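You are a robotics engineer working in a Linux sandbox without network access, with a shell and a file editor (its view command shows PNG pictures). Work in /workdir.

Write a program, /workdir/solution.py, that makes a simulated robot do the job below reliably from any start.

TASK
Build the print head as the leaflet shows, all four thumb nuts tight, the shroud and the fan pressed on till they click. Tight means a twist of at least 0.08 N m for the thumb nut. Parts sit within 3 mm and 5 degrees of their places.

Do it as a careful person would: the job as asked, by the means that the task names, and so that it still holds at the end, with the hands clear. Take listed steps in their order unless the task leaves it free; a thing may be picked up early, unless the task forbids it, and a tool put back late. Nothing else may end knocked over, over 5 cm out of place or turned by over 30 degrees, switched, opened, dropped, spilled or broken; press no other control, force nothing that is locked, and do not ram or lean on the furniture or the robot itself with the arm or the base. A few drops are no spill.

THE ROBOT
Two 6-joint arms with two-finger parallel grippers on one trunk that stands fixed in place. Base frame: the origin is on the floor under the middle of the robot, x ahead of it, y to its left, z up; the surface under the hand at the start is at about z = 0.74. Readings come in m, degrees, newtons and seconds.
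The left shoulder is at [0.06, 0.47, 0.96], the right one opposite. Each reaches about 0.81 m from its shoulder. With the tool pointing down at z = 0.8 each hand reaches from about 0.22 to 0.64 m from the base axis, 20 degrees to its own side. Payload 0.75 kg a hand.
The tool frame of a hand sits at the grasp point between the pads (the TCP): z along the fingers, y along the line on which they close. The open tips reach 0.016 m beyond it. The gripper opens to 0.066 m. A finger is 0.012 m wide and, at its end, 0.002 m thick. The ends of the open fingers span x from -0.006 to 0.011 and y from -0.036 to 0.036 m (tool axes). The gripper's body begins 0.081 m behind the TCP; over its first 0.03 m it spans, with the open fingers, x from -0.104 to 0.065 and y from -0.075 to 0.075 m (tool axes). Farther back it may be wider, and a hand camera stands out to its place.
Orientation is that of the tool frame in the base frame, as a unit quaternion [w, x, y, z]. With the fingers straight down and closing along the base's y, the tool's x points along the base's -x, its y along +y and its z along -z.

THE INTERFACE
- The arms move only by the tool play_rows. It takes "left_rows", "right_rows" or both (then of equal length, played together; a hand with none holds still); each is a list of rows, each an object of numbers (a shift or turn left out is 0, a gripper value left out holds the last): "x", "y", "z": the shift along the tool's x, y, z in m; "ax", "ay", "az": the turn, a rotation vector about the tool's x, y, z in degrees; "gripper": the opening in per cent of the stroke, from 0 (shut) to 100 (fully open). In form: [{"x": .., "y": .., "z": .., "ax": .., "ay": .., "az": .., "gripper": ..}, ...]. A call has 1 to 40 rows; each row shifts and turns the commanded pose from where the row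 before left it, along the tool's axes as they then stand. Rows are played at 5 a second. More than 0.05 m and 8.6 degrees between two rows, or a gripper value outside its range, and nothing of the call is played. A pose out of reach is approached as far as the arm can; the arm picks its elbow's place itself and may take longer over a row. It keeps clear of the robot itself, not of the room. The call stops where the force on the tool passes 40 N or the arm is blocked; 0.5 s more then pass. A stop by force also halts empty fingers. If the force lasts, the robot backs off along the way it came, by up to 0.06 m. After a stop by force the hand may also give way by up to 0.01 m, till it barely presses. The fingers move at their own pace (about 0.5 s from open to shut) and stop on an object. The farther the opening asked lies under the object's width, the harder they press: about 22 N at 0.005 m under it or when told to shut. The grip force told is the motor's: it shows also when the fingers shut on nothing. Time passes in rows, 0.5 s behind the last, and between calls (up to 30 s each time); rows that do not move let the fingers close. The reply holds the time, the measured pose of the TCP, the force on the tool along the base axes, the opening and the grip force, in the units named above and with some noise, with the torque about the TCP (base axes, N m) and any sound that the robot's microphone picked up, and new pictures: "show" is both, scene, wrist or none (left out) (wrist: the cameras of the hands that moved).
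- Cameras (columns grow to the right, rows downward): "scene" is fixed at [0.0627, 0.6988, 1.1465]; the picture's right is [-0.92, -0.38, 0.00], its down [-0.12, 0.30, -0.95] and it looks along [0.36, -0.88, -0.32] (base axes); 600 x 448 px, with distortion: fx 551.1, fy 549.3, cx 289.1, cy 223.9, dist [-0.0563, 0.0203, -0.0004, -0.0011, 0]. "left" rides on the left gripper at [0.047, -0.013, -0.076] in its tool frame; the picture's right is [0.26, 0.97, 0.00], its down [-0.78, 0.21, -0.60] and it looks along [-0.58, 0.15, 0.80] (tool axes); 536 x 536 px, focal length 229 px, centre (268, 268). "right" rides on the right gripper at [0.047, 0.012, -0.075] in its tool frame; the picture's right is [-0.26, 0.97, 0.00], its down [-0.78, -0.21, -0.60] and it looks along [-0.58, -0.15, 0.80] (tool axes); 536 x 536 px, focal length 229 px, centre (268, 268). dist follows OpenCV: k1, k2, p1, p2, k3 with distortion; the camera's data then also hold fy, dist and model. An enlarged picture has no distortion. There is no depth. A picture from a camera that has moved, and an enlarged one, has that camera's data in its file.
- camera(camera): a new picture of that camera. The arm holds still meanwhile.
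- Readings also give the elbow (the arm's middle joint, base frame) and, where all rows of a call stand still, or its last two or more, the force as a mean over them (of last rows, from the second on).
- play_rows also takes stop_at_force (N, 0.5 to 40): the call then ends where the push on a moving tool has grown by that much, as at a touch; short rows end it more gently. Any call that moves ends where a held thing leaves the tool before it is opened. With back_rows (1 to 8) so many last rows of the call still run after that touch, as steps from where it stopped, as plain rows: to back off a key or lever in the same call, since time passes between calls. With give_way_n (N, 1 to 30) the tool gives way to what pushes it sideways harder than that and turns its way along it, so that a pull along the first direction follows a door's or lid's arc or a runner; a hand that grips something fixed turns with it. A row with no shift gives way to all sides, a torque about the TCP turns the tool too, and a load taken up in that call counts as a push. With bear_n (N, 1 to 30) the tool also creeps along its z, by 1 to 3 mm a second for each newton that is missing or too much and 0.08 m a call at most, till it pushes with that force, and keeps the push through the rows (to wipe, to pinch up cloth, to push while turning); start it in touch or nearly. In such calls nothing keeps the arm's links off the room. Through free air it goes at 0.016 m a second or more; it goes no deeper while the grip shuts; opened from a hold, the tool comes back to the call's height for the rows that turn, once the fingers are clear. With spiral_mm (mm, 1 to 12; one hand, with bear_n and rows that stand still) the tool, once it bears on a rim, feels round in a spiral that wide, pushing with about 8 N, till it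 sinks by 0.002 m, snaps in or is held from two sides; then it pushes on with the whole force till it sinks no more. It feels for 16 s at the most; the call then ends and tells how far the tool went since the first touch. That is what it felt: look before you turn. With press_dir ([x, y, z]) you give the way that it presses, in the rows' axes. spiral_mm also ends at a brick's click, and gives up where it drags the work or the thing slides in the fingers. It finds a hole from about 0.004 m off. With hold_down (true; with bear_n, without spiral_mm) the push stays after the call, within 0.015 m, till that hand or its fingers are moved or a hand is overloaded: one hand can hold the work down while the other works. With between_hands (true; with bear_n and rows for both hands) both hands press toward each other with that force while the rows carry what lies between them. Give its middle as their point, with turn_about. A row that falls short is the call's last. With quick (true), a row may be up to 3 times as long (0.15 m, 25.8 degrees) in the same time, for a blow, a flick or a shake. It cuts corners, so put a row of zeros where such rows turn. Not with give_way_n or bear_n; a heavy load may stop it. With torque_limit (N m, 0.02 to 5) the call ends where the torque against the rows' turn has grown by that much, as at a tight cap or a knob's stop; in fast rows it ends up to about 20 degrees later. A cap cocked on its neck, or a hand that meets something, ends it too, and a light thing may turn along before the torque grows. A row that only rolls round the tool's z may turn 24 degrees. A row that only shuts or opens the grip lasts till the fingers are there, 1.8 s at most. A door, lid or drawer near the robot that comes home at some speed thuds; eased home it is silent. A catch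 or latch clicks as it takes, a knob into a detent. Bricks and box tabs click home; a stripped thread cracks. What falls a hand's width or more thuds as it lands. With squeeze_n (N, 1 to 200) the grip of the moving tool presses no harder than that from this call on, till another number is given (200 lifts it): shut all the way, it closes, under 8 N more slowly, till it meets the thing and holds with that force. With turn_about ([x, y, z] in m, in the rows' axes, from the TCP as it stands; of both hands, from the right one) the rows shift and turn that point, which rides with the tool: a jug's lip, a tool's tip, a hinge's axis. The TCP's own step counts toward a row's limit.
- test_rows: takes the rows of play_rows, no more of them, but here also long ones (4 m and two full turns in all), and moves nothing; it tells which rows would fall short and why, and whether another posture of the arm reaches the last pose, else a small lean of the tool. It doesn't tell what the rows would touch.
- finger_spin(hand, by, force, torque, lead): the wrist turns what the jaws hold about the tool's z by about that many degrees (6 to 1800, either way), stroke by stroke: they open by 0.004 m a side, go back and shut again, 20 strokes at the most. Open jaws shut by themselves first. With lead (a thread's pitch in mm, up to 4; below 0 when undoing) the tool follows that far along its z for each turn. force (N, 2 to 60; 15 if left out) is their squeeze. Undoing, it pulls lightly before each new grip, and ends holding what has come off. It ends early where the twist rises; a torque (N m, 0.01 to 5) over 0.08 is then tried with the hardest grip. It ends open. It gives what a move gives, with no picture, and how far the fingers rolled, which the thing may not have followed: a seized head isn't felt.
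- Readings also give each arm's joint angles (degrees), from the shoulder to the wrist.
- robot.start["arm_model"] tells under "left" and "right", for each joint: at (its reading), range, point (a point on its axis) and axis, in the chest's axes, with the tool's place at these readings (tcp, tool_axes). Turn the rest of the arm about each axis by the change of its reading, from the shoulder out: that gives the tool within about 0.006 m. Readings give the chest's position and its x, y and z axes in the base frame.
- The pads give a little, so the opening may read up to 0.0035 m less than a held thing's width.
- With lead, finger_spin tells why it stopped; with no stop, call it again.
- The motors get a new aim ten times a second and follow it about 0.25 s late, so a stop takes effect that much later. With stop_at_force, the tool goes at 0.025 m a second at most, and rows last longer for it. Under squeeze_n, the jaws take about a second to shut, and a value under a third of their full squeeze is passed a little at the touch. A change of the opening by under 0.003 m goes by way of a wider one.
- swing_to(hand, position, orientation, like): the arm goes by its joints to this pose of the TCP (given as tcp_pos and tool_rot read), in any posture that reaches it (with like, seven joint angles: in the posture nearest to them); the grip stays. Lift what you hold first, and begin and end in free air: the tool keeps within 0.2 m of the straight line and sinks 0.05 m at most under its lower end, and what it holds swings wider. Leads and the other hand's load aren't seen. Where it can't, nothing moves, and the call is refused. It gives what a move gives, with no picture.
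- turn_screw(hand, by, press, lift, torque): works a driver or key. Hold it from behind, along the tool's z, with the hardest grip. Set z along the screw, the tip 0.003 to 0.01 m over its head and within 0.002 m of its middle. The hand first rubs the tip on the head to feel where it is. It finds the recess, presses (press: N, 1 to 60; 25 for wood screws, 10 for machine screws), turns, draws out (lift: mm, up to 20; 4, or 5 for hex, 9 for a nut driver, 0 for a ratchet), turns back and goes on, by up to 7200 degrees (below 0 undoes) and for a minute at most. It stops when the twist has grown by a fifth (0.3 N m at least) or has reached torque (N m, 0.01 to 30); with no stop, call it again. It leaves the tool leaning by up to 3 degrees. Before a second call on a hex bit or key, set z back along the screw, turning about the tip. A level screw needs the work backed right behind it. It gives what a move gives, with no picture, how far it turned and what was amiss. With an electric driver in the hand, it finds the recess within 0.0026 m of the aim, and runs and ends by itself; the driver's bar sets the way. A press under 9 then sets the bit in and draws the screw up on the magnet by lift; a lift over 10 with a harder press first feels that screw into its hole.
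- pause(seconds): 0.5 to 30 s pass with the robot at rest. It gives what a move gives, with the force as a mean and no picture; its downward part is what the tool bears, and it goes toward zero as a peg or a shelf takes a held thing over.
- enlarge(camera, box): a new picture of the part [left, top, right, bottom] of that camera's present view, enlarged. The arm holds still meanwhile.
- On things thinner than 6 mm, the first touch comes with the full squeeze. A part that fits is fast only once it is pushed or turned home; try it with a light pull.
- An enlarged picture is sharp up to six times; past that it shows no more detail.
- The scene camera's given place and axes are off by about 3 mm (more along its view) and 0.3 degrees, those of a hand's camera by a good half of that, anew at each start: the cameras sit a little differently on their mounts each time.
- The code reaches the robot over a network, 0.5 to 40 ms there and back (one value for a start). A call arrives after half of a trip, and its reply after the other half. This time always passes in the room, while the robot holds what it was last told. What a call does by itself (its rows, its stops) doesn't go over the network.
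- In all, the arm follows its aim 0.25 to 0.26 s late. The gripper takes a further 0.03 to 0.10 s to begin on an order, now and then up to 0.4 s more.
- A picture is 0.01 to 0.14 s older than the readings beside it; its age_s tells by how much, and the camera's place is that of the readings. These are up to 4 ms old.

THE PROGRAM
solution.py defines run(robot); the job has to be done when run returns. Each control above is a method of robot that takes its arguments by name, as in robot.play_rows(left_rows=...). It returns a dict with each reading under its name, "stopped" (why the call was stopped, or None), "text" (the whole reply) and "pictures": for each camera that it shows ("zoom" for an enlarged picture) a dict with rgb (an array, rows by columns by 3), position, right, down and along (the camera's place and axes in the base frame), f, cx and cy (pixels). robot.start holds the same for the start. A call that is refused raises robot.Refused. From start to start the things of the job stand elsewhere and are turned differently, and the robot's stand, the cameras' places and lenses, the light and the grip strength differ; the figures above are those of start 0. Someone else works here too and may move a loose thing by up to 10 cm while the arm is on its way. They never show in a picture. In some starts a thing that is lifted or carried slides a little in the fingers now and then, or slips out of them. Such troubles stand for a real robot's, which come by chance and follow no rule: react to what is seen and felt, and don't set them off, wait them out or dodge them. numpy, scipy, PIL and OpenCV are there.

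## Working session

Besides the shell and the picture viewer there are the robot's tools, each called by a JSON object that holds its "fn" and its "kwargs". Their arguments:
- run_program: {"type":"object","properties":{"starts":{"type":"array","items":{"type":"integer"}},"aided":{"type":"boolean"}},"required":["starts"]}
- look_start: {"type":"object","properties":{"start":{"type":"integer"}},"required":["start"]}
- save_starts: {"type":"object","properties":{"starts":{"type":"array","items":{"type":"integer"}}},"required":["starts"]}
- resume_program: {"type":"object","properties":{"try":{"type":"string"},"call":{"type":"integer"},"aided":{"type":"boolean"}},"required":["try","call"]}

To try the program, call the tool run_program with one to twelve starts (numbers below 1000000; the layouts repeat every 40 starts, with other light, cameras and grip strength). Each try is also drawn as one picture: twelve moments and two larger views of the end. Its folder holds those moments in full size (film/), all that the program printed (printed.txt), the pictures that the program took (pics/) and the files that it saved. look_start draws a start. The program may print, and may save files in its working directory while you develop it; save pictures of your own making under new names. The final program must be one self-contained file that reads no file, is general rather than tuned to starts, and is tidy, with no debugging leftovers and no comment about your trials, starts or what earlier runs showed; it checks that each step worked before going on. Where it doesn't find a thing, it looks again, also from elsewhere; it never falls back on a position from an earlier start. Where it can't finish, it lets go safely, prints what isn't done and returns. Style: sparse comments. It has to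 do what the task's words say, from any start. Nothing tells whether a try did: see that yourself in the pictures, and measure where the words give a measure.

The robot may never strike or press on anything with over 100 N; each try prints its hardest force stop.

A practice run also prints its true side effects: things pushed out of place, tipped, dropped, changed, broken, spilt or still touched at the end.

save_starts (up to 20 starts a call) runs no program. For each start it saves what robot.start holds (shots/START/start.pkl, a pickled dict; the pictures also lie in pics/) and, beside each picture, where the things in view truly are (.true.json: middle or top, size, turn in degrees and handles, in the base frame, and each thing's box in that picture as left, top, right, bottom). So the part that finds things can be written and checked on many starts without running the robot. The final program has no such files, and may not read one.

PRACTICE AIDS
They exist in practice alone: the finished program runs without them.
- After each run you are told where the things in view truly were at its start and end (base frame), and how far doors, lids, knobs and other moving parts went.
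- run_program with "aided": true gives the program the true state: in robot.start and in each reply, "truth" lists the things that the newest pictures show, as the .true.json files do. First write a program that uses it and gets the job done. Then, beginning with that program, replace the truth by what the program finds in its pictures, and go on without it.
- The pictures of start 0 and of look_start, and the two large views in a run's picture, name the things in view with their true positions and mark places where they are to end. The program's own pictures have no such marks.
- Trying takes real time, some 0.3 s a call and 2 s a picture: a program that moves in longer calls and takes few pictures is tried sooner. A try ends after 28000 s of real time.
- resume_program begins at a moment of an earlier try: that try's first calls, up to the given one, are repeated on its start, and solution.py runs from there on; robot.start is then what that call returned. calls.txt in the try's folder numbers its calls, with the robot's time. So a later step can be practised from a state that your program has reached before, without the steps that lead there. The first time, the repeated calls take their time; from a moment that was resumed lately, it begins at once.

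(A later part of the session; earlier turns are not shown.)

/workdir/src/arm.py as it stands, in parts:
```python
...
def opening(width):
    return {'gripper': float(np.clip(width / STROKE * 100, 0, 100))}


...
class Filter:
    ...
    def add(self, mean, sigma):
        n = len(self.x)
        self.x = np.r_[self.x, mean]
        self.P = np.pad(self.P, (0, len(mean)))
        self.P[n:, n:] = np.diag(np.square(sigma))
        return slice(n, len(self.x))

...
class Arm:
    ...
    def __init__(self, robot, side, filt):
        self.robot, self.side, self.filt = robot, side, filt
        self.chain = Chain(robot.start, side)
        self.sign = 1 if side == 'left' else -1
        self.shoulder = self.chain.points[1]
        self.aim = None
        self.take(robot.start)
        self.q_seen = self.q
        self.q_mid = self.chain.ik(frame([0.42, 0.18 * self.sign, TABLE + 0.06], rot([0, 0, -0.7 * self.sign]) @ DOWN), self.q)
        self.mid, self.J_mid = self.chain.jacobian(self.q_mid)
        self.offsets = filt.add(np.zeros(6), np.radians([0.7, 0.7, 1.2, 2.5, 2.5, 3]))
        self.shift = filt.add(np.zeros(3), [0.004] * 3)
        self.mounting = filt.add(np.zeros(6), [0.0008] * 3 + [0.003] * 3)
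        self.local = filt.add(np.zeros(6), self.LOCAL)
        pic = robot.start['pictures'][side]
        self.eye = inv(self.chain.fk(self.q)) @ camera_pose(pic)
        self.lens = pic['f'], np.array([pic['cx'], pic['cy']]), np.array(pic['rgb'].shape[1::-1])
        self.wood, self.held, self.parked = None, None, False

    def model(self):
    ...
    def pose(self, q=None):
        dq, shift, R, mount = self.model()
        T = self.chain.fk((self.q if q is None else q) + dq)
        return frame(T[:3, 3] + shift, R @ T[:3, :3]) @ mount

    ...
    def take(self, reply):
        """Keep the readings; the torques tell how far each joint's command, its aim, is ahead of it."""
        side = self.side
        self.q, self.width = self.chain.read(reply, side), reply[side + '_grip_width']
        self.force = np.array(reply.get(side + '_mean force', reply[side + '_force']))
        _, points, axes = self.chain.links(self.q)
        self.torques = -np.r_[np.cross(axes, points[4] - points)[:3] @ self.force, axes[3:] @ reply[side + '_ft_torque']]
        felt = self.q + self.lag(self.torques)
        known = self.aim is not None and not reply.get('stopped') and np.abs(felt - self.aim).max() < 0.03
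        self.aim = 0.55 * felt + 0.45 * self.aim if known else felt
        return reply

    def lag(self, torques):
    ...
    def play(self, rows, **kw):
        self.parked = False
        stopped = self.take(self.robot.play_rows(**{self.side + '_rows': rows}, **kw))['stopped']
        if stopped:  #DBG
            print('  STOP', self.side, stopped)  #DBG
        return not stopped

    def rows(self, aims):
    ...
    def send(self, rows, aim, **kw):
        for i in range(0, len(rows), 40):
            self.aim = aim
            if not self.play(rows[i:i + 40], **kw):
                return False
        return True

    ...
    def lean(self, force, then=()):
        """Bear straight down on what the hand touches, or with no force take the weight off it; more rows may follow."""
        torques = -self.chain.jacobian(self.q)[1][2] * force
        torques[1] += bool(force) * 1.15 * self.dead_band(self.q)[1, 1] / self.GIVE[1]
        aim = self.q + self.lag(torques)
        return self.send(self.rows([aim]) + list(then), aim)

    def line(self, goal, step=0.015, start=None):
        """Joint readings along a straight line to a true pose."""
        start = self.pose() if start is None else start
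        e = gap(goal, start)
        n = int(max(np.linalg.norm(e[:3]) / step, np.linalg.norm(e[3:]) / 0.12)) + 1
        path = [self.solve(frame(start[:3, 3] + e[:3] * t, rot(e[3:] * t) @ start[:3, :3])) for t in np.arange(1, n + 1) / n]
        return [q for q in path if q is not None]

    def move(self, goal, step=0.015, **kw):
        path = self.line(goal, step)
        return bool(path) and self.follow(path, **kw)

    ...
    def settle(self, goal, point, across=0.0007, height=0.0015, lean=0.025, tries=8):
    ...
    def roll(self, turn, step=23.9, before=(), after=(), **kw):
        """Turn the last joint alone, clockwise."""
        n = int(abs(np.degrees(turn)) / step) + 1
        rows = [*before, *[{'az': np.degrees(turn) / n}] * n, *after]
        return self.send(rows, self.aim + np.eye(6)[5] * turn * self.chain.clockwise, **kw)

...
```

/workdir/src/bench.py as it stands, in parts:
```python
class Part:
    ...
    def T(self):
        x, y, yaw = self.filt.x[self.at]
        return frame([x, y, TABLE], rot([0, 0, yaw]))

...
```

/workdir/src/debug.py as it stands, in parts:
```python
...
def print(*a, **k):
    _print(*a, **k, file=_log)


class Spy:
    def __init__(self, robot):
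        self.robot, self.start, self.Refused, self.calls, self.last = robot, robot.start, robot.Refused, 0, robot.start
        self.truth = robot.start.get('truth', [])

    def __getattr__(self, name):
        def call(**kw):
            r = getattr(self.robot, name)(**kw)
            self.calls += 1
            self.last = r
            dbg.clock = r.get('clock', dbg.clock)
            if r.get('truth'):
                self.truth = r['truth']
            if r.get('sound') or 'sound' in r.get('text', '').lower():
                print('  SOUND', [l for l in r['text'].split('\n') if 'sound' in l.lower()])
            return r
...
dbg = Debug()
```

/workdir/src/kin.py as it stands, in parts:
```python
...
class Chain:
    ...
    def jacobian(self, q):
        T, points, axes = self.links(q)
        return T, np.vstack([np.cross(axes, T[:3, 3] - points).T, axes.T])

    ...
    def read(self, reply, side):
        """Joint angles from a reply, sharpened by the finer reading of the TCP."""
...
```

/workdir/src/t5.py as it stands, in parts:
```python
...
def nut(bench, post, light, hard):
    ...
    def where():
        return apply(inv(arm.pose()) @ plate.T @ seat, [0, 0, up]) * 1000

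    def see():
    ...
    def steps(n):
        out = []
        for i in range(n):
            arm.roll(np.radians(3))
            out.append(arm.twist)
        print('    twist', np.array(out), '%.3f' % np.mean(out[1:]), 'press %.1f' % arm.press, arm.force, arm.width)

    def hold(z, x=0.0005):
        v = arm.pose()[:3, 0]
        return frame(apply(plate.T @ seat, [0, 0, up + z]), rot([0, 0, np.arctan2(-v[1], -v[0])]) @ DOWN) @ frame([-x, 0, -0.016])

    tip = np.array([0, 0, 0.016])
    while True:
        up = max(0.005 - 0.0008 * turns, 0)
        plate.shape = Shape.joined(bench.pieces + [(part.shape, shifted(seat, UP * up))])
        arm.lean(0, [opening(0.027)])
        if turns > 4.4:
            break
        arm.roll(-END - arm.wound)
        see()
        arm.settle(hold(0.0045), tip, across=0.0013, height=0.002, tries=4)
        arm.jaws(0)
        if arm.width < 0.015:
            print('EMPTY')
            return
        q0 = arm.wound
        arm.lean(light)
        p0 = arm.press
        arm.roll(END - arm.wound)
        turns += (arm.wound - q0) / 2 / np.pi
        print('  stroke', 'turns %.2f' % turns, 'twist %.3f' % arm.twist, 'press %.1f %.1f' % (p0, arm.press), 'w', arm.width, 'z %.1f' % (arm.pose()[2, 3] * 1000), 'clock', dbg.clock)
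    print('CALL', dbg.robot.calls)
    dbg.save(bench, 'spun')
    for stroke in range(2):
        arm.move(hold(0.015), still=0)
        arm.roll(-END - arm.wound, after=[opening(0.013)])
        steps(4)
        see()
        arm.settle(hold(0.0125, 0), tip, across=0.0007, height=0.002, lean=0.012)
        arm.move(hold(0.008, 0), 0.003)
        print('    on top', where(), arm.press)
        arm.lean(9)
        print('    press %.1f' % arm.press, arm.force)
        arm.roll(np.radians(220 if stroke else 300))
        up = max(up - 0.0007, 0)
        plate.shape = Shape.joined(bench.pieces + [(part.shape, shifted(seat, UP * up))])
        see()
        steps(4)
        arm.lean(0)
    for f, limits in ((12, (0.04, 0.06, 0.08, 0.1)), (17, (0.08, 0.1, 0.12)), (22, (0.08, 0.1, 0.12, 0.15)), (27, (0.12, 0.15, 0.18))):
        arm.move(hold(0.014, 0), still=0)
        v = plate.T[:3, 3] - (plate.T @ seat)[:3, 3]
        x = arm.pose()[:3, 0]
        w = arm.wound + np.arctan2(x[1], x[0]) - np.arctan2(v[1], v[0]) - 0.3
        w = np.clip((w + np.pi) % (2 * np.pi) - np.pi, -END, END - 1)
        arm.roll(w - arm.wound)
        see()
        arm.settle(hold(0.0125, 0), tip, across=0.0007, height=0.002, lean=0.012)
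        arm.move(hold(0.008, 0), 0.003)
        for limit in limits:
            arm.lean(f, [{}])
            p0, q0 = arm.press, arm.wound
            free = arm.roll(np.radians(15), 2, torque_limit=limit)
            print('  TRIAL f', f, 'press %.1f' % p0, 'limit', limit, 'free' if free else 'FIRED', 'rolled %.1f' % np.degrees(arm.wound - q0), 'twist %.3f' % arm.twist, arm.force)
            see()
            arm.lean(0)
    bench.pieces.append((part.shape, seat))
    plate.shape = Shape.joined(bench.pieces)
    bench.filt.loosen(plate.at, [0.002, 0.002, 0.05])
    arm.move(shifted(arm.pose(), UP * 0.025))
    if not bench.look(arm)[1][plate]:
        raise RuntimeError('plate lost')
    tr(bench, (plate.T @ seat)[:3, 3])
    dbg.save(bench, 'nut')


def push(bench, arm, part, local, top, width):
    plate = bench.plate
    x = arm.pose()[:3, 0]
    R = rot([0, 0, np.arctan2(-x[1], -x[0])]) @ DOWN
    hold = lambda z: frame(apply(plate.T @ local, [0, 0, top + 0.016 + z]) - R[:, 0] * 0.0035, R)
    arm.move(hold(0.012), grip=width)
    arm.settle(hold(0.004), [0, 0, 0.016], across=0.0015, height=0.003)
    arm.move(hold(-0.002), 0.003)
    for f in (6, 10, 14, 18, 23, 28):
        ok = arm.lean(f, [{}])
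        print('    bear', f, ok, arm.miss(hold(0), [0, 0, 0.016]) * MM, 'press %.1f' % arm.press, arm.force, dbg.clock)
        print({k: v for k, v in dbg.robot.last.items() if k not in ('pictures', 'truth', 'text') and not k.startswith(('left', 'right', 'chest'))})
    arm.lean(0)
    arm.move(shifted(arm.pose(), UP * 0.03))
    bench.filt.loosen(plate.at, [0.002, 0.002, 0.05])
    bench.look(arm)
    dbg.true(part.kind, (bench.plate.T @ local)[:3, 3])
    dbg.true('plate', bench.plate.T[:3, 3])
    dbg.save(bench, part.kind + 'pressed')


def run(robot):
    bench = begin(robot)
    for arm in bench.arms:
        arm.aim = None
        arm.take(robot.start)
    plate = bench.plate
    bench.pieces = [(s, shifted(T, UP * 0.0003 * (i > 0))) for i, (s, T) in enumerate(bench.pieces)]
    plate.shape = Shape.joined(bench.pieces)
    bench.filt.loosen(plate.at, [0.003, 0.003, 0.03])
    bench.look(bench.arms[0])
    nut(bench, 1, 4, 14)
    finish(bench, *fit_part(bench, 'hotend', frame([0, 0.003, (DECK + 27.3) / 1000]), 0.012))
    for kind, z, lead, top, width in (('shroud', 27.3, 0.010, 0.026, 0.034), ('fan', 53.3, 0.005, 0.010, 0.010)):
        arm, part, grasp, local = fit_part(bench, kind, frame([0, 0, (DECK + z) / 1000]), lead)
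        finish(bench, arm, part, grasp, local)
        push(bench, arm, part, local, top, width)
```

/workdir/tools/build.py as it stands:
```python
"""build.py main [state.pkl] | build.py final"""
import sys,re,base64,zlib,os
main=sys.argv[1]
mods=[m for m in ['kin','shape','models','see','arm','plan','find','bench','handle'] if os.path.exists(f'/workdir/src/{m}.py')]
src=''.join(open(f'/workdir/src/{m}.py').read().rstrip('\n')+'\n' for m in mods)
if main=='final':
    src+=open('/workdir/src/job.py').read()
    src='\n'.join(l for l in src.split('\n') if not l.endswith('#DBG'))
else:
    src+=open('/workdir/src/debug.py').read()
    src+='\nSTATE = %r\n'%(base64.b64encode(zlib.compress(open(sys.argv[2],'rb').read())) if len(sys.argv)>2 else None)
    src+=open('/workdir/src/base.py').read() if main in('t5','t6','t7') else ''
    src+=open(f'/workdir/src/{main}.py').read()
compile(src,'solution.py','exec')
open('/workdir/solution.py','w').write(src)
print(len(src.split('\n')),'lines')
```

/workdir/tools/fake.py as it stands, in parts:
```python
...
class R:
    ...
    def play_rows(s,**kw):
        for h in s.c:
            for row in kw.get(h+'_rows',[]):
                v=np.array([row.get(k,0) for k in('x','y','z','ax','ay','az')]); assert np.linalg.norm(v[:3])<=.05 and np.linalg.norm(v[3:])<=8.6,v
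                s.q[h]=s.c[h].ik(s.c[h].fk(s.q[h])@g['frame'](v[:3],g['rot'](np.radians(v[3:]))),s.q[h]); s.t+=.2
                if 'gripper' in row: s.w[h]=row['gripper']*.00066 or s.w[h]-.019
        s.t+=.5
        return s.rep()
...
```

```bash
cd /workdir; cat runs/027_start0/log.txt | grep -v -E 'settle|STOP|pic .*\) plate' | cut -c1-170
```

```text
== nut [ 0.36 -0.22] right cost 1.9 tilt 0 plan 0.2 s
   pic 502 (call 4, 427 s) shroud 0.74/248 s1 [0.8, 0.4, -0.1]; fan 0.96/96 s0 [-0.2, 0.2, 0.3]; nut 0.66/70 s2 [1.1, -0.2, -0.5]; nut 0.70/52 s0 [0.6, -0.1, -0.2]; nut 0
   pic 503 (call 6, 429 s) shroud 0.76/208 s1 [0.4, -0.1, -0.2]; fan 0.96/50 s0 [-0.2, -0.0, 0.1]; nut 0.61/70 s1 [1.3, 0.4, -0.7]; nut 0.65/28 s0 [0.0, -0.1, 0.1]; nut 0
    TRUE nut [0.362, -0.221, 0.745] yaw 172.0 tilt 0 [0.74, 0.75] mine [ 362.5 -221.5  740. ]
    closed 0.0184 [-0.37 -0.45  0.75  0.17 -0.08 -0.11]
    grip 0.83/60 s1 [ 0.32 -0.23 18.85] moved [-0.72 -0.24  0.1   0.18 -0.77  0.14] w 0.0184
    grip 0.80/62 s0 [ 0.03 -0.23 18.81] moved [-0.3   0.   -0.03  0.05 -0.75 -0.  ] w 0.0187
    in [ 0.89  0.37 -4.42  0.3  -0.46  0.61] press 2.3 [-0.9 -1.4  5. ]
    grip 0.80/62 s0 [ 0.01 -0.24 18.56] moved [-0.02 -0.   -0.25  0.19  0.68  0.  ] w 0.0187
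    turned [  0.49   1.02  -3.52   0.62   0.11 -34.04] press 2.9 [-0.2 -1.   5.7]
     T [([0.283, -0.016, 0.76], -86.0, 0), ([0.316, -0.054, 0.783], 27.0, 0)]
    where [-0.65  0.22 18.74] 0.0265 yaw -86.4
  stroke turns 1.84 twist 0.030 press 8.6 3.3 w 0.018 z 795.2 clock 461.4
     T [([0.285, -0.016, 0.76], -88.0, 0), ([0.316, -0.055, 0.782], 53.0, 0)]
    where [-1.26 -0.53 18.62] 0.0272 yaw -88.0
  stroke turns 2.77 twist 0.047 press 9.3 6.0 w 0.0184 z 794.6 clock 473.0
     T [([0.284, -0.017, 0.76], -89.0, 0), ([0.315, -0.056, 0.781], 79.0, 0)]
    where [-2.11 -0.18 19.51] 0.0275 yaw -88.8
  stroke turns 3.70 twist 0.041 press 5.2 4.4 w 0.0184 z 795.0 clock 484.4
     T [([0.282, -0.017, 0.76], -90.0, 0), ([0.312, -0.057, 0.781], 103.0, 0)]
    where [-1.83 -2.05 19.22] 0.0272 yaw -89.6
  stroke turns 4.63 twist 0.039 press -1.8 1.1 w 0.0184 z 794.4 clock 496.6
CALL 54
    twist [-0.01  0.01  0.07  0.03] 0.039 press -6.9 [-1.5 -1.4 -4.2] 0.0133
     T [([0.288, -0.013, 0.76], -98.0, 0), ([0.313, -0.057, 0.78], 129.0, 0)]
    where [-1.76  1.81 36.97] 0.0133 yaw -97.7
    on top [-0.09 -0.17 25.45] 3.5174229378387043
    press 14.0 [ 2.   2.5 17.1]
     T [([0.289, -0.013, 0.76], -97.0, 0), ([0.313, -0.056, 0.779], -171.0, 0)]
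    where [ 1.06 -0.44 25.16] 0.0133 yaw -97.5
    twist [ 0.01 -0.    0.03  0.  ] 0.011 press 5.8 [-0.6 -2.3  8.5] 0.0133
    twist [ 0.01 -0.01  0.02  0.04] 0.017 press -7.3 [ 2.9  3.8 -3.9] 0.0133
     T [([0.289, -0.013, 0.76], -97.0, 0), ([0.313, -0.056, 0.779], 177.0, 0)]
    where [-3.86  2.96 39.58] 0.0133 yaw -97.4
    on top [-1.16  0.09 25.69] 4.198602662821641
    press 7.5 [-3.3 -4.8  9.9]
     T [([0.29, -0.011, 0.76], -97.0, 0), ([0.314, -0.055, 0.779], -9.0, 0)]
    where [ 1.86  1.9  25.46] 0.0133 yaw -97.3
    twist [0.   0.08 0.1  0.04] 0.075 press 8.2 [-1.2 -2.8 10.8] 0.0133
     T [([0.29, -0.011, 0.76], -97.0, 0), ([0.314, -0.054, 0.779], -9.0, 0)]
    where [-1.12 -1.1  32.23] 0.0133 yaw -97.5
  TRIAL f 12 press 9.2 limit 0.04 FIRED rolled 6.3 twist -0.020 [-0.8 -0.8  2.8]
     T [([0.29, -0.011, 0.76], -97.0, 0), ([0.315, -0.054, 0.779], -9.0, 0)]
    where [ 0.71  0.07 25.42] 0.0136 yaw -97.0
  TRIAL f 12 press 11.2 limit 0.06 FIRED rolled 11.3 twist -0.014 [-0.2 -0.1  3. ]
     T [([0.29, -0.011, 0.76], -97.0, 0), ([0.315, -0.054, 0.779], -9.0, 0)]
    where [ 1.54  0.07 25.55] 0.0136 yaw -97.0
  TRIAL f 12 press 8.9 limit 0.08 free rolled 14.4 twist 0.080 [-2.2 -6.9 12.9]
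     T [([0.29, -0.011, 0.76], -97.0, 0), ([0.315, -0.054, 0.779], -9.0, 0)]
    where [ 2.92  0.52 25.39] 0.0139 yaw -97.1
  TRIAL f 12 press 7.8 limit 0.1 free rolled 14.2 twist 0.142 [-3.3 -4.2 11.9]
     T [([0.29, -0.01, 0.76], -97.0, 0), ([0.315, -0.054, 0.779], -9.0, 0)]
    where [ 3.53 -0.53 25.3 ] 0.0136 yaw -97.3
     T [([0.29, -0.01, 0.76], -97.0, 0), ([0.315, -0.054, 0.779], -9.0, 0)]
    where [-0.62 -2.06 33.02] 0.0133 yaw -97.1
  TRIAL f 17 press 11.9 limit 0.08 free rolled 14.5 twist 0.082 [-1.  -1.  14.5]
     T [([0.291, -0.009, 0.76], -97.0, 0), ([0.316, -0.053, 0.779], -9.0, 0)]
    where [-0.11  1.39 25.37] 0.0133 yaw -96.9
  TRIAL f 17 press 12.8 limit 0.1 free rolled 14.7 twist 0.019 [ 3.6  5.3 14.3]
     T [([0.291, -0.009, 0.76], -97.0, 0), ([0.316, -0.053, 0.779], -9.0, 0)]
    where [-0.8   1.7  25.31] 0.0133 yaw -97.4
  TRIAL f 17 press 9.9 limit 0.12 free rolled 14.2 twist 0.110 [ 0.3  2.3 12. ]
     T [([0.291, -0.009, 0.76], -98.0, 0), ([0.316, -0.053, 0.779], -10.0, 0)]
    where [-1.92  2.71 25.2 ] 0.0139 yaw -97.8
     T [([0.291, -0.009, 0.76], -98.0, 0), ([0.316, -0.053, 0.779], -10.0, 0)]
    where [-0.28 -1.82 31.89] 0.0133 yaw -97.7
  TRIAL f 22 press 16.9 limit 0.08 free rolled 14.2 twist 0.069 [-2.5 -3.2 17. ]
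     T [([0.292, -0.009, 0.76], -98.0, 0), ([0.316, -0.053, 0.779], -10.0, 0)]
    where [-0.18  2.   25.41] 0.0129 yaw -98.1
  TRIAL f 22 press 17.5 limit 0.1 free rolled 14.5 twist 0.157 [-1.6 -0.6 19.4]
     T [([0.292, -0.009, 0.76], -99.0, 0), ([0.316, -0.053, 0.779], -11.0, 0)]
    where [-0.98  2.34 25.34] 0.0133 yaw -98.5
  TRIAL f 22 press 14.2 limit 0.12 free rolled 14.6 twist 0.086 [ 3.9  6.1 16.8]
     T [([0.292, -0.009, 0.76], -99.0, 0), ([0.316, -0.053, 0.779], -11.0, 0)]
    where [-2.04  3.17 25.21] 0.0136 yaw -99.2
  TRIAL f 22 press 11.3 limit 0.15 free rolled 14.6 twist 0.107 [-1.9 -3.7 14.1]
     T [([0.293, -0.008, 0.76], -100.0, 0), ([0.316, -0.053, 0.779], -12.0, 0)]
    where [-3.17  3.95 25.17] 0.0136 yaw -99.8
     T [([0.293, -0.008, 0.76], -100.0, 0), ([0.315, -0.053, 0.779], -12.0, 0)]
    where [ 0.36 -4.36 37.44] 0.0133 yaw -99.8
  TRIAL f 27 press 19.3 limit 0.12 free rolled 14.2 twist 0.116 [-3.4 -8.1 20.3]
     T [([0.293, -0.008, 0.76], -100.0, 0), ([0.316, -0.053, 0.779], -14.0, 0)]
    where [ 1.    0.4  25.44] 0.0136 yaw -99.8
  TRIAL f 27 press 17.5 limit 0.15 free rolled 14.4 twist 0.192 [-2.2 -4.3 19.7]
     T [([0.294, -0.007, 0.76], -101.0, 0), ([0.316, -0.052, 0.779], -22.0, 0)]
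    where [ 1.06  0.44 25.21] 0.0139 yaw -100.5
  TRIAL f 27 press 20.5 limit 0.18 free rolled 14.6 twist 0.133 [-3.1 -6.5 17. ]
     T [([0.294, -0.007, 0.76], -101.0, 0), ([0.316, -0.052, 0.779], -22.0, 0)]
    where [ 1.69  0.41 25.15] 0.0139 yaw -101.0
     T [([0.294, -0.007, 0.76], -101.0, 0), ([0.316, -0.051, 0.779], -22.0, 0)]
== hotend [0.37 0.1 ] left cost 2.7 tilt 0 plan 0.0 s
   pic 537 (call 197, 662 s) hotend 0.72/238 s0 [-0.4, -0.0, -0.5] +0/0
   pic 538 (call 200, 665 s) hotend 0.66/220 s0 [-0.0, 0.3, -0.2] +0/0
    TRUE hotend [0.368, 0.1, 0.751] yaw -56.0 tilt 0 [0.74, 0.762] mine [368.9  99.8 740. ]
    closed 0.0211 [ 0.59 -1.08  0.89  0.   -0.21  0.14]
    grip 0.59/198 s0 [ 5.64 -0.1  27.14] moved [ 0.07 -0.06  0.03  0.32 -0.77  0.09] w 0.0211
    TRUE hotend [0.297, -0.007, 0.799] yaw -101.0 tilt 1 [0.787, 0.81] mine [296.6  -6.7 788.3]
    TRUE plate [0.294, -0.007, 0.76] yaw -101.0 tilt 0 [0.74, 0.78] mine [293.5  -6.4 740. ]
    in [ 0.56 -1.19  9.18 -0.39 -0.35  0.36] press 0.4 [-1.62  1.8   3.04]
    home [-0.04  0.8  -0.59 -0.13  0.23  0.33] press 1.8 [0.92 0.05 4.61]
    grip 0.56/192 s1 [ 5.68 -0.05 27.07] moved [ 0.03  0.06 -0.08 -0.57 -0.33 -0.15] w 0.0211
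    seated [-0.39 -0.25  0.25  0.52 -0.75 -0.26]
    TRUE hotend [0.296, -0.008, 0.784] yaw -101.0 tilt 0 [0.773, 0.795] mine [296.7  -7.3 773.3]
    TRUE plate [0.294, -0.007, 0.76] yaw -101.0 tilt 0 [0.74, 0.78] mine [293.8  -6.7 740. ]
== shroud [ 0.5  -0.19] right cost 1.3 tilt 0 plan 0.0 s
   pic 545 (call 221, 688 s) shroud 0.81/208 s0 [-0.3, -0.0, 0.2]; nut 0.92/69 s0 [0.5, -0.3, -0.7]; nut 0.84/30 s1 [-0.5, 0.2, 0.1] +0/0
   pic 546 (call 224, 690 s) shroud 0.79/210 s0 [0.1, -0.3, 0.1]; nut 0.91/69 s0 [0.7, -0.2, -0.5] +0/0
    TRUE shroud [0.499, -0.192, 0.755] yaw 91.0 tilt 0 [0.74, 0.771] mine [ 499.7 -192.4  740. ]
    closed 0.0449 [ 0.26  0.16  1.19  0.05 -0.05  0.11]
    grip 0.82/203 s0 [ 3.39 -0.   33.57] moved [ 0.18 -0.02 -0.24  0.03  0.26 -0.04] w 0.0449
    TRUE shroud [0.295, -0.007, 0.803] yaw 79.0 tilt 1 [0.788, 0.819] mine [294.   -6.  787.4]
    TRUE plate [0.294, -0.007, 0.76] yaw -101.0 tilt 0 [0.74, 0.78] mine [293.8  -6.8 740. ]
    in [ 1.03  1.78  9.23  0.44 -0.24 -0.07] press 1.0 [-3.82 -7.41  3.1 ]
    home [ 0.46  1.18  0.43  0.39 -0.24 -0.04] press 2.6 [-4.53 -9.36  4.51]
    grip 0.81/203 s0 [ 3.38 -0.01 33.52] moved [-0.01 -0.   -0.05 -0.   -0.04 -0.01] w 0.0449
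    seated [-0.04  0.03 -0.21 -0.38  0.22 -0.04]
    TRUE shroud [0.294, -0.008, 0.789] yaw 79.0 tilt 0 [0.773, 0.804] mine [293.5  -7.8 773.3]
    TRUE plate [0.294, -0.008, 0.76] yaw -101.0 tilt 0 [0.74, 0.78] mine [293.5  -7.8 740. ]
    bear 6 True [-0.74 -0.61  0.81 -0.5  -0.03  0.15] press 8.3 [-0.2 -1.7 10.9] 717.5
{'stopped': None, 'clock': 717.5}
    bear 10 True [-0.7  -0.59  0.87 -0.61 -0.26  0.17] press 9.6 [-1.5 -0.3 12.3] 718.4
{'stopped': None, 'clock': 718.4}
    bear 14 True [-0.68 -0.45  0.88 -0.61 -0.26  0.17] press 10.8 [ 0.5  1.6 13.8] 719.3
{'stopped': None, 'clock': 719.3}
    bear 18 True [-0.66 -0.33  0.87 -0.54 -0.29  0.17] press 12.4 [-2.6 -6.5 14.5] 720.2
{'stopped': None, 'clock': 720.2}
    bear 23 True [-0.81 -0.33  0.88 -0.62 -0.31  0.15] press 18.3 [-0.3 -1.1 21. ] 721.1
{'stopped': None, 'clock': 721.1}
    bear 28 True [-0.77  0.01  0.9  -0.42 -0.39  0.14] press 19.4 [-3.2 -6.6 21.5] 722.0
{'stopped': None, 'clock': 722.0}
    TRUE shroud [0.294, -0.008, 0.789] yaw 79.0 tilt 0 [0.773, 0.804] mine [293.3  -8.1 773.3]
    TRUE plate [0.294, -0.008, 0.76] yaw -101.0 tilt 0 [0.74, 0.78] mine [293.3  -8.1 740. ]
== fan [ 0.34 -0.15] right cost 1.8 tilt 0 plan 0.1 s
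    TRUE fan [0.338, -0.149, 0.745] yaw 70.0 tilt 0 [0.74, 0.75] mine [ 337.4 -148.7  740. ]
    closed 0.0391 [-0.25 -0.5  -0.83 -0.05  0.15  0.08]
    grip 0.90/196 s0 [ 4.4   0.02 19.29] moved [ 0.32  0.01 -0.54  0.02  0.16  0.08] w 0.0391
    TRUE fan [0.294, -0.008, 0.814] yaw 79.0 tilt 1 [0.809, 0.82] mine [293.6  -7.9 809.5]
    TRUE plate [0.294, -0.008, 0.76] yaw -101.0 tilt 0 [0.74, 0.78] mine [293.4  -8.3 740. ]
    in [ 0.77 -1.12  4.04 -0.39  0.07  0.02] press 2.0 [-0.18 -1.74  4.59]
    grip 0.81/196 s0 [ 4.41  0.02 19.27] moved [ 0.01 -0.   -0.02 -0.02  0.02 -0.03] w 0.0391
    seated [-0.26  0.28  0.7   0.47 -0.04  0.01]
    TRUE fan [0.293, -0.007, 0.804] yaw 79.0 tilt 0 [0.799, 0.809] mine [293.   -7.6 799.3]
    TRUE plate [0.294, -0.008, 0.76] yaw -101.0 tilt 0 [0.74, 0.78] mine [293.   -7.6 740. ]
    bear 6 True [-0.7  -0.88  0.9  -0.36  0.37  0.14] press 6.6 [ 1.2 -1.   9.4] 752.6
{'stopped': None, 'clock': 752.6}
    bear 10 True [-0.64 -0.88  0.98 -0.4   0.27  0.13] press 8.7 [-0.4 -1.2 11.4] 753.5
{'stopped': None, 'clock': 753.5}
    bear 14 True [-0.74 -0.88  0.98 -0.4   0.28  0.14] press 10.1 [-1.4 -2.5 12.6] 754.4
{'stopped': None, 'clock': 754.4}
    bear 18 True [-0.74 -0.8   0.99 -0.39  0.27  0.14] press 12.0 [-3.  -6.7 13.9] 755.3
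{'stopped': None, 'clock': 755.3}
    bear 23 True [-0.75 -0.79  0.99 -0.4   0.26  0.17] press 19.9 [ 0.4  0.  22.7] 756.2
{'stopped': None, 'clock': 756.2}
    bear 28 True [-0.84 -0.79  0.98 -0.4   0.27  0.18] press 23.2 [-0.2  2.2 26.2] 757.1
{'stopped': None, 'clock': 757.1}
    TRUE fan [0.293, -0.007, 0.804] yaw 79.0 tilt 0 [0.799, 0.809] mine [292.7  -7.3 799.3]
    TRUE plate [0.294, -0.007, 0.76] yaw -101.0 tilt 0 [0.74, 0.78] mine [292.7  -7.3 740. ]
```

View /workdir/view/ov.png

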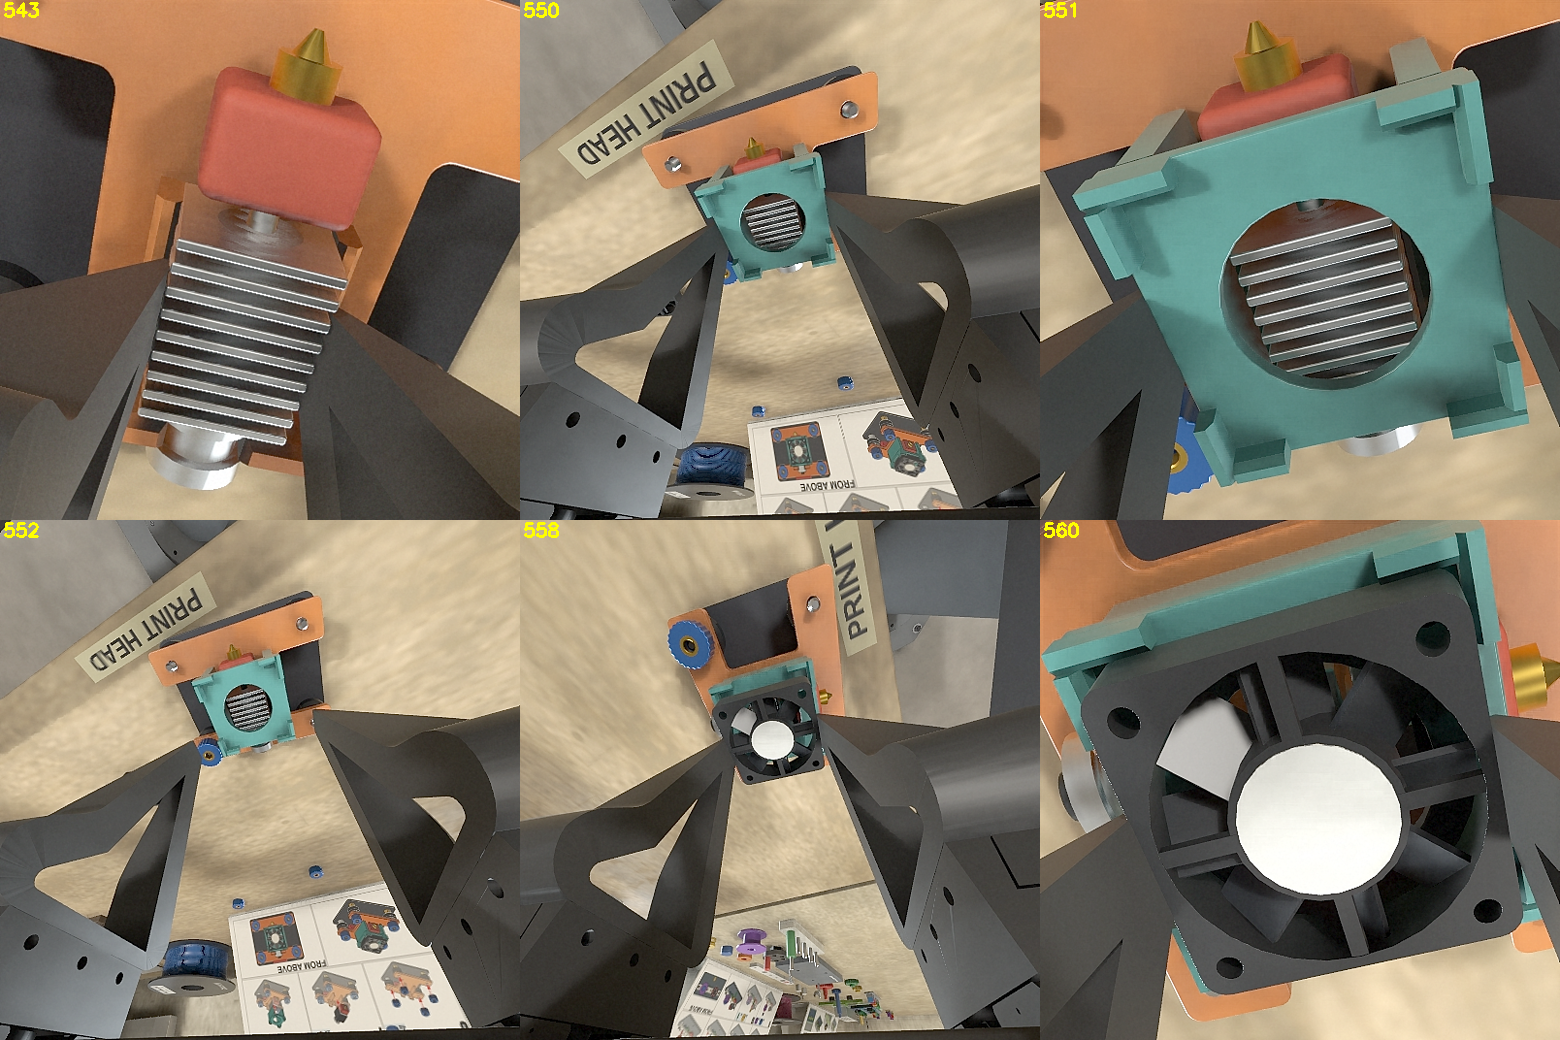

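```bash
cd /workdir; python3 - <<'EOF'
p='src/debug.py'; s=open(p).read()
i=s.index("            if r.get('sound')"); j=s.index("            return r\n")
s=s[:i]+'''            for l in r.get('text', '').split('\\n'):
                if l and not l.startswith(('left', 'right', 'chest', 'clock', 'truth')) and (l[:14] not in self.said or 'click' in l or 'thud' in l or 'crack' in l):
                    self.said.add(l[:14])
                    print('  TEXT', self.calls, l[:200], [k for k in r if k not in self.start and not k.startswith(('left', 'right'))])
'''+s[j:]
s=s.replace("        self.truth = robot.start.get('truth', [])\n","        self.truth, self.said = robot.start.get('truth', []), set()\n")
open(p,'w').write(s)

p='src/arm.py'; s=open(p).read()
s=s.replace('''    def line(self, goal''','''    def bear(self, force):
        """Lean on what the hand touches till the press is there."""
        self.lean(force)
        for _ in range(4):
            missing = force - self.press
            if abs(missing) < 1.5 + force / 20:
                break
            aim = self.aim - 0.35 * self.GIVE * self.chain.jacobian(self.q)[1][2] * missing
            self.send(self.rows([aim]), aim)
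        print('    bear', force, 'press %.1f' % self.press, self.force)  #DBG

    def line(self, goal''')
s=s.replace('''        stopped = self.take(self.robot.play_rows(**{self.side + '_rows': rows}, **kw))['stopped']
''','''        reply = self.take(self.robot.play_rows(**{self.side + '_rows': rows}, **kw))
        self.stopped = stopped = reply['stopped']
        self.clicked |= 'click' in reply['text']
''')
s=s.replace("        self.wood, self.held, self.parked = None, None, False\n","        self.wood, self.held, self.parked, self.clicked = None, None, False, False\n")
open(p,'w').write(s)

p='src/t5.py'; s=open(p).read()
i=s.index("    for f, limits in ((12"); j=s.index("    bench.pieces.append((part.shape, seat))")
s=s[:i]+'''    for f, x0, limit in ((20, 0.003, 0.1), (20, 0.003, 0.12), (26, 0.003, 0.12), (26, 0.003, 0.15), (26, 0.0, 0.12), (26, 0.003, 0.18)):
        arm.move(hold(0.014, 0), still=0, grip=0.012)
        v = plate.T[:3, 3] - (plate.T @ seat)[:3, 3]
        x = arm.pose()[:3, 0]
        w = arm.wound + np.arctan2(x[1], x[0]) - np.arctan2(v[1], v[0]) - 0.2
        w = np.clip((w + np.pi) % (2 * np.pi) - np.pi, -END, END - 0.5)
        arm.roll(w - arm.wound)
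        see()
        arm.settle(hold(0.0125, x0), tip, across=0.0007, height=0.002, lean=0.012)
        arm.move(hold(0.008, x0), 0.003)
        arm.bear(f)
        p0, q0 = arm.press, arm.wound
        print('    on', where())
        free = arm.roll(np.radians(24), 2.5, torque_limit=limit)
        print('  TRIAL f', f, x0, 'press %.1f' % p0, 'limit', limit, 'free' if free else 'FIRED', 'rolled %.1f' % np.degrees(arm.wound - q0), 'twist %.3f' % arm.twist, arm.force)
        see()
        arm.lean(0)
'''+s[j:]
s=s.replace("""        steps(4)
""","")
s=s.replace("arm.lean(0, [opening(0.027)])","arm.lean(0, [opening(0.026)])").replace("hold(0.0045)","hold(0.005)")
s=s.replace("""    for f in (6, 10, 14, 18, 23, 28):
        ok = arm.lean(f, [{}])""","""    for f in (8, 14, 20, 26, 32):
        if arm.clicked:
            break
        ok = arm.bear(f)""")
s=s.replace("""        print({k: v for k, v in dbg.robot.last.items() if k not in ('pictures', 'truth', 'text') and not k.startswith(('left', 'right', 'chest'))})
""","")
s=s.replace("        arm.aim = None\n","        arm.aim, arm.clicked = None, False\n")
s=s.replace("        push(bench, arm, part, local, top, width)","        push(bench, arm, part, local, top, width)\n        arm.clicked = False")
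open(p,'w').write(s)
EOF
python3 tools/build.py t5 runs/015_start0/state_317_mount.pkl
```

```text
1690 lines
```

{"fn": "resume_program", "kwargs": {"try": "015_start0", "call": 317, "aided": true}}

```text
start 0: the program ran to its end; ended at 700 s after 252 calls; force stops 0; side effects: none; picture: runs/028_start0/film.png
truly, at the start (base frame, m): carriage plate middle [0.445, -0.043, 0.76], turned -86.0 degrees; round spacer middle [0.537, -0.117, 0.744], turned 172.0 degrees; carriage wheel middle [0.318, -0.034, 0.745], turned -101.0 degrees; round spacer middle [0.305, 0.084, 0.744], turned -10.0 degrees; carriage wheel middle [0.33, 0.032, 0.745], turned 40.0 degrees; hex spacer middle [0.445, 0.201, 0.744], turned -169.0 degrees; carriage wheel middle [0.573, -0.312, 0.745], turned 93.0 degrees; hex spacer middle [0.364, -0.03, 0.744], turned -70.0 degrees; carriage wheel middle [0.499, -0.299, 0.745], turned 24.0 degrees; hot end mount middle [0.551, 0.09, 0.753], turned -101.0 degrees; hot end middle [0.369, 0.099, 0.751], turned -56.0 degrees; thumb nut middle [0.571, -0.043, 0.745], turned 142.0 degrees; thumb nut middle [0.605, -0.195, 0.745], turned 30.0 degrees; thumb nut middle [0.362, -0.221, 0.745], turned 172.0 degrees; thumb nut middle [0.414, -0.201, 0.745], turned -3.0 degrees; fan shroud middle [0.499, -0.192, 0.755], turned 91.0 degrees
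truly, at the end (base frame, m): carriage plate middle [0.29, -0.012, 0.76], turned -92.0 degrees; carriage wheel middle [0.318, -0.053, 0.76], turned 117.0 degrees; round spacer middle [0.322, 0.027, 0.75], turned 73.0 degrees; carriage wheel middle [0.321, 0.026, 0.76], turned 148.0 degrees; carriage wheel middle [0.258, -0.051, 0.76], turned -109.0 degrees; hex spacer middle [0.262, 0.029, 0.75], turned -20.0 degrees; carriage wheel middle [0.262, 0.029, 0.76], turned 103.0 degrees; hot end mount middle [0.289, -0.012, 0.778], turned -92.0 degrees; hot end middle [0.291, -0.012, 0.784], turned -92.0 degrees; thumb nut middle [0.571, -0.043, 0.745], turned 142.0 degrees; thumb nut middle [0.605, -0.195, 0.745], turned 30.0 degrees; thumb nut middle [0.318, -0.053, 0.779], turned -14.0 degrees; thumb nut middle [0.414, -0.201, 0.745], turned -3.0 degrees; fan shroud middle [0.289, -0.012, 0.789], turned 88.0 degrees; hot end fan middle [0.289, -0.012, 0.804], turned 88.0 degrees; guide post middle [0.455, 0.379, 0.776], turned -90.0 degrees
```

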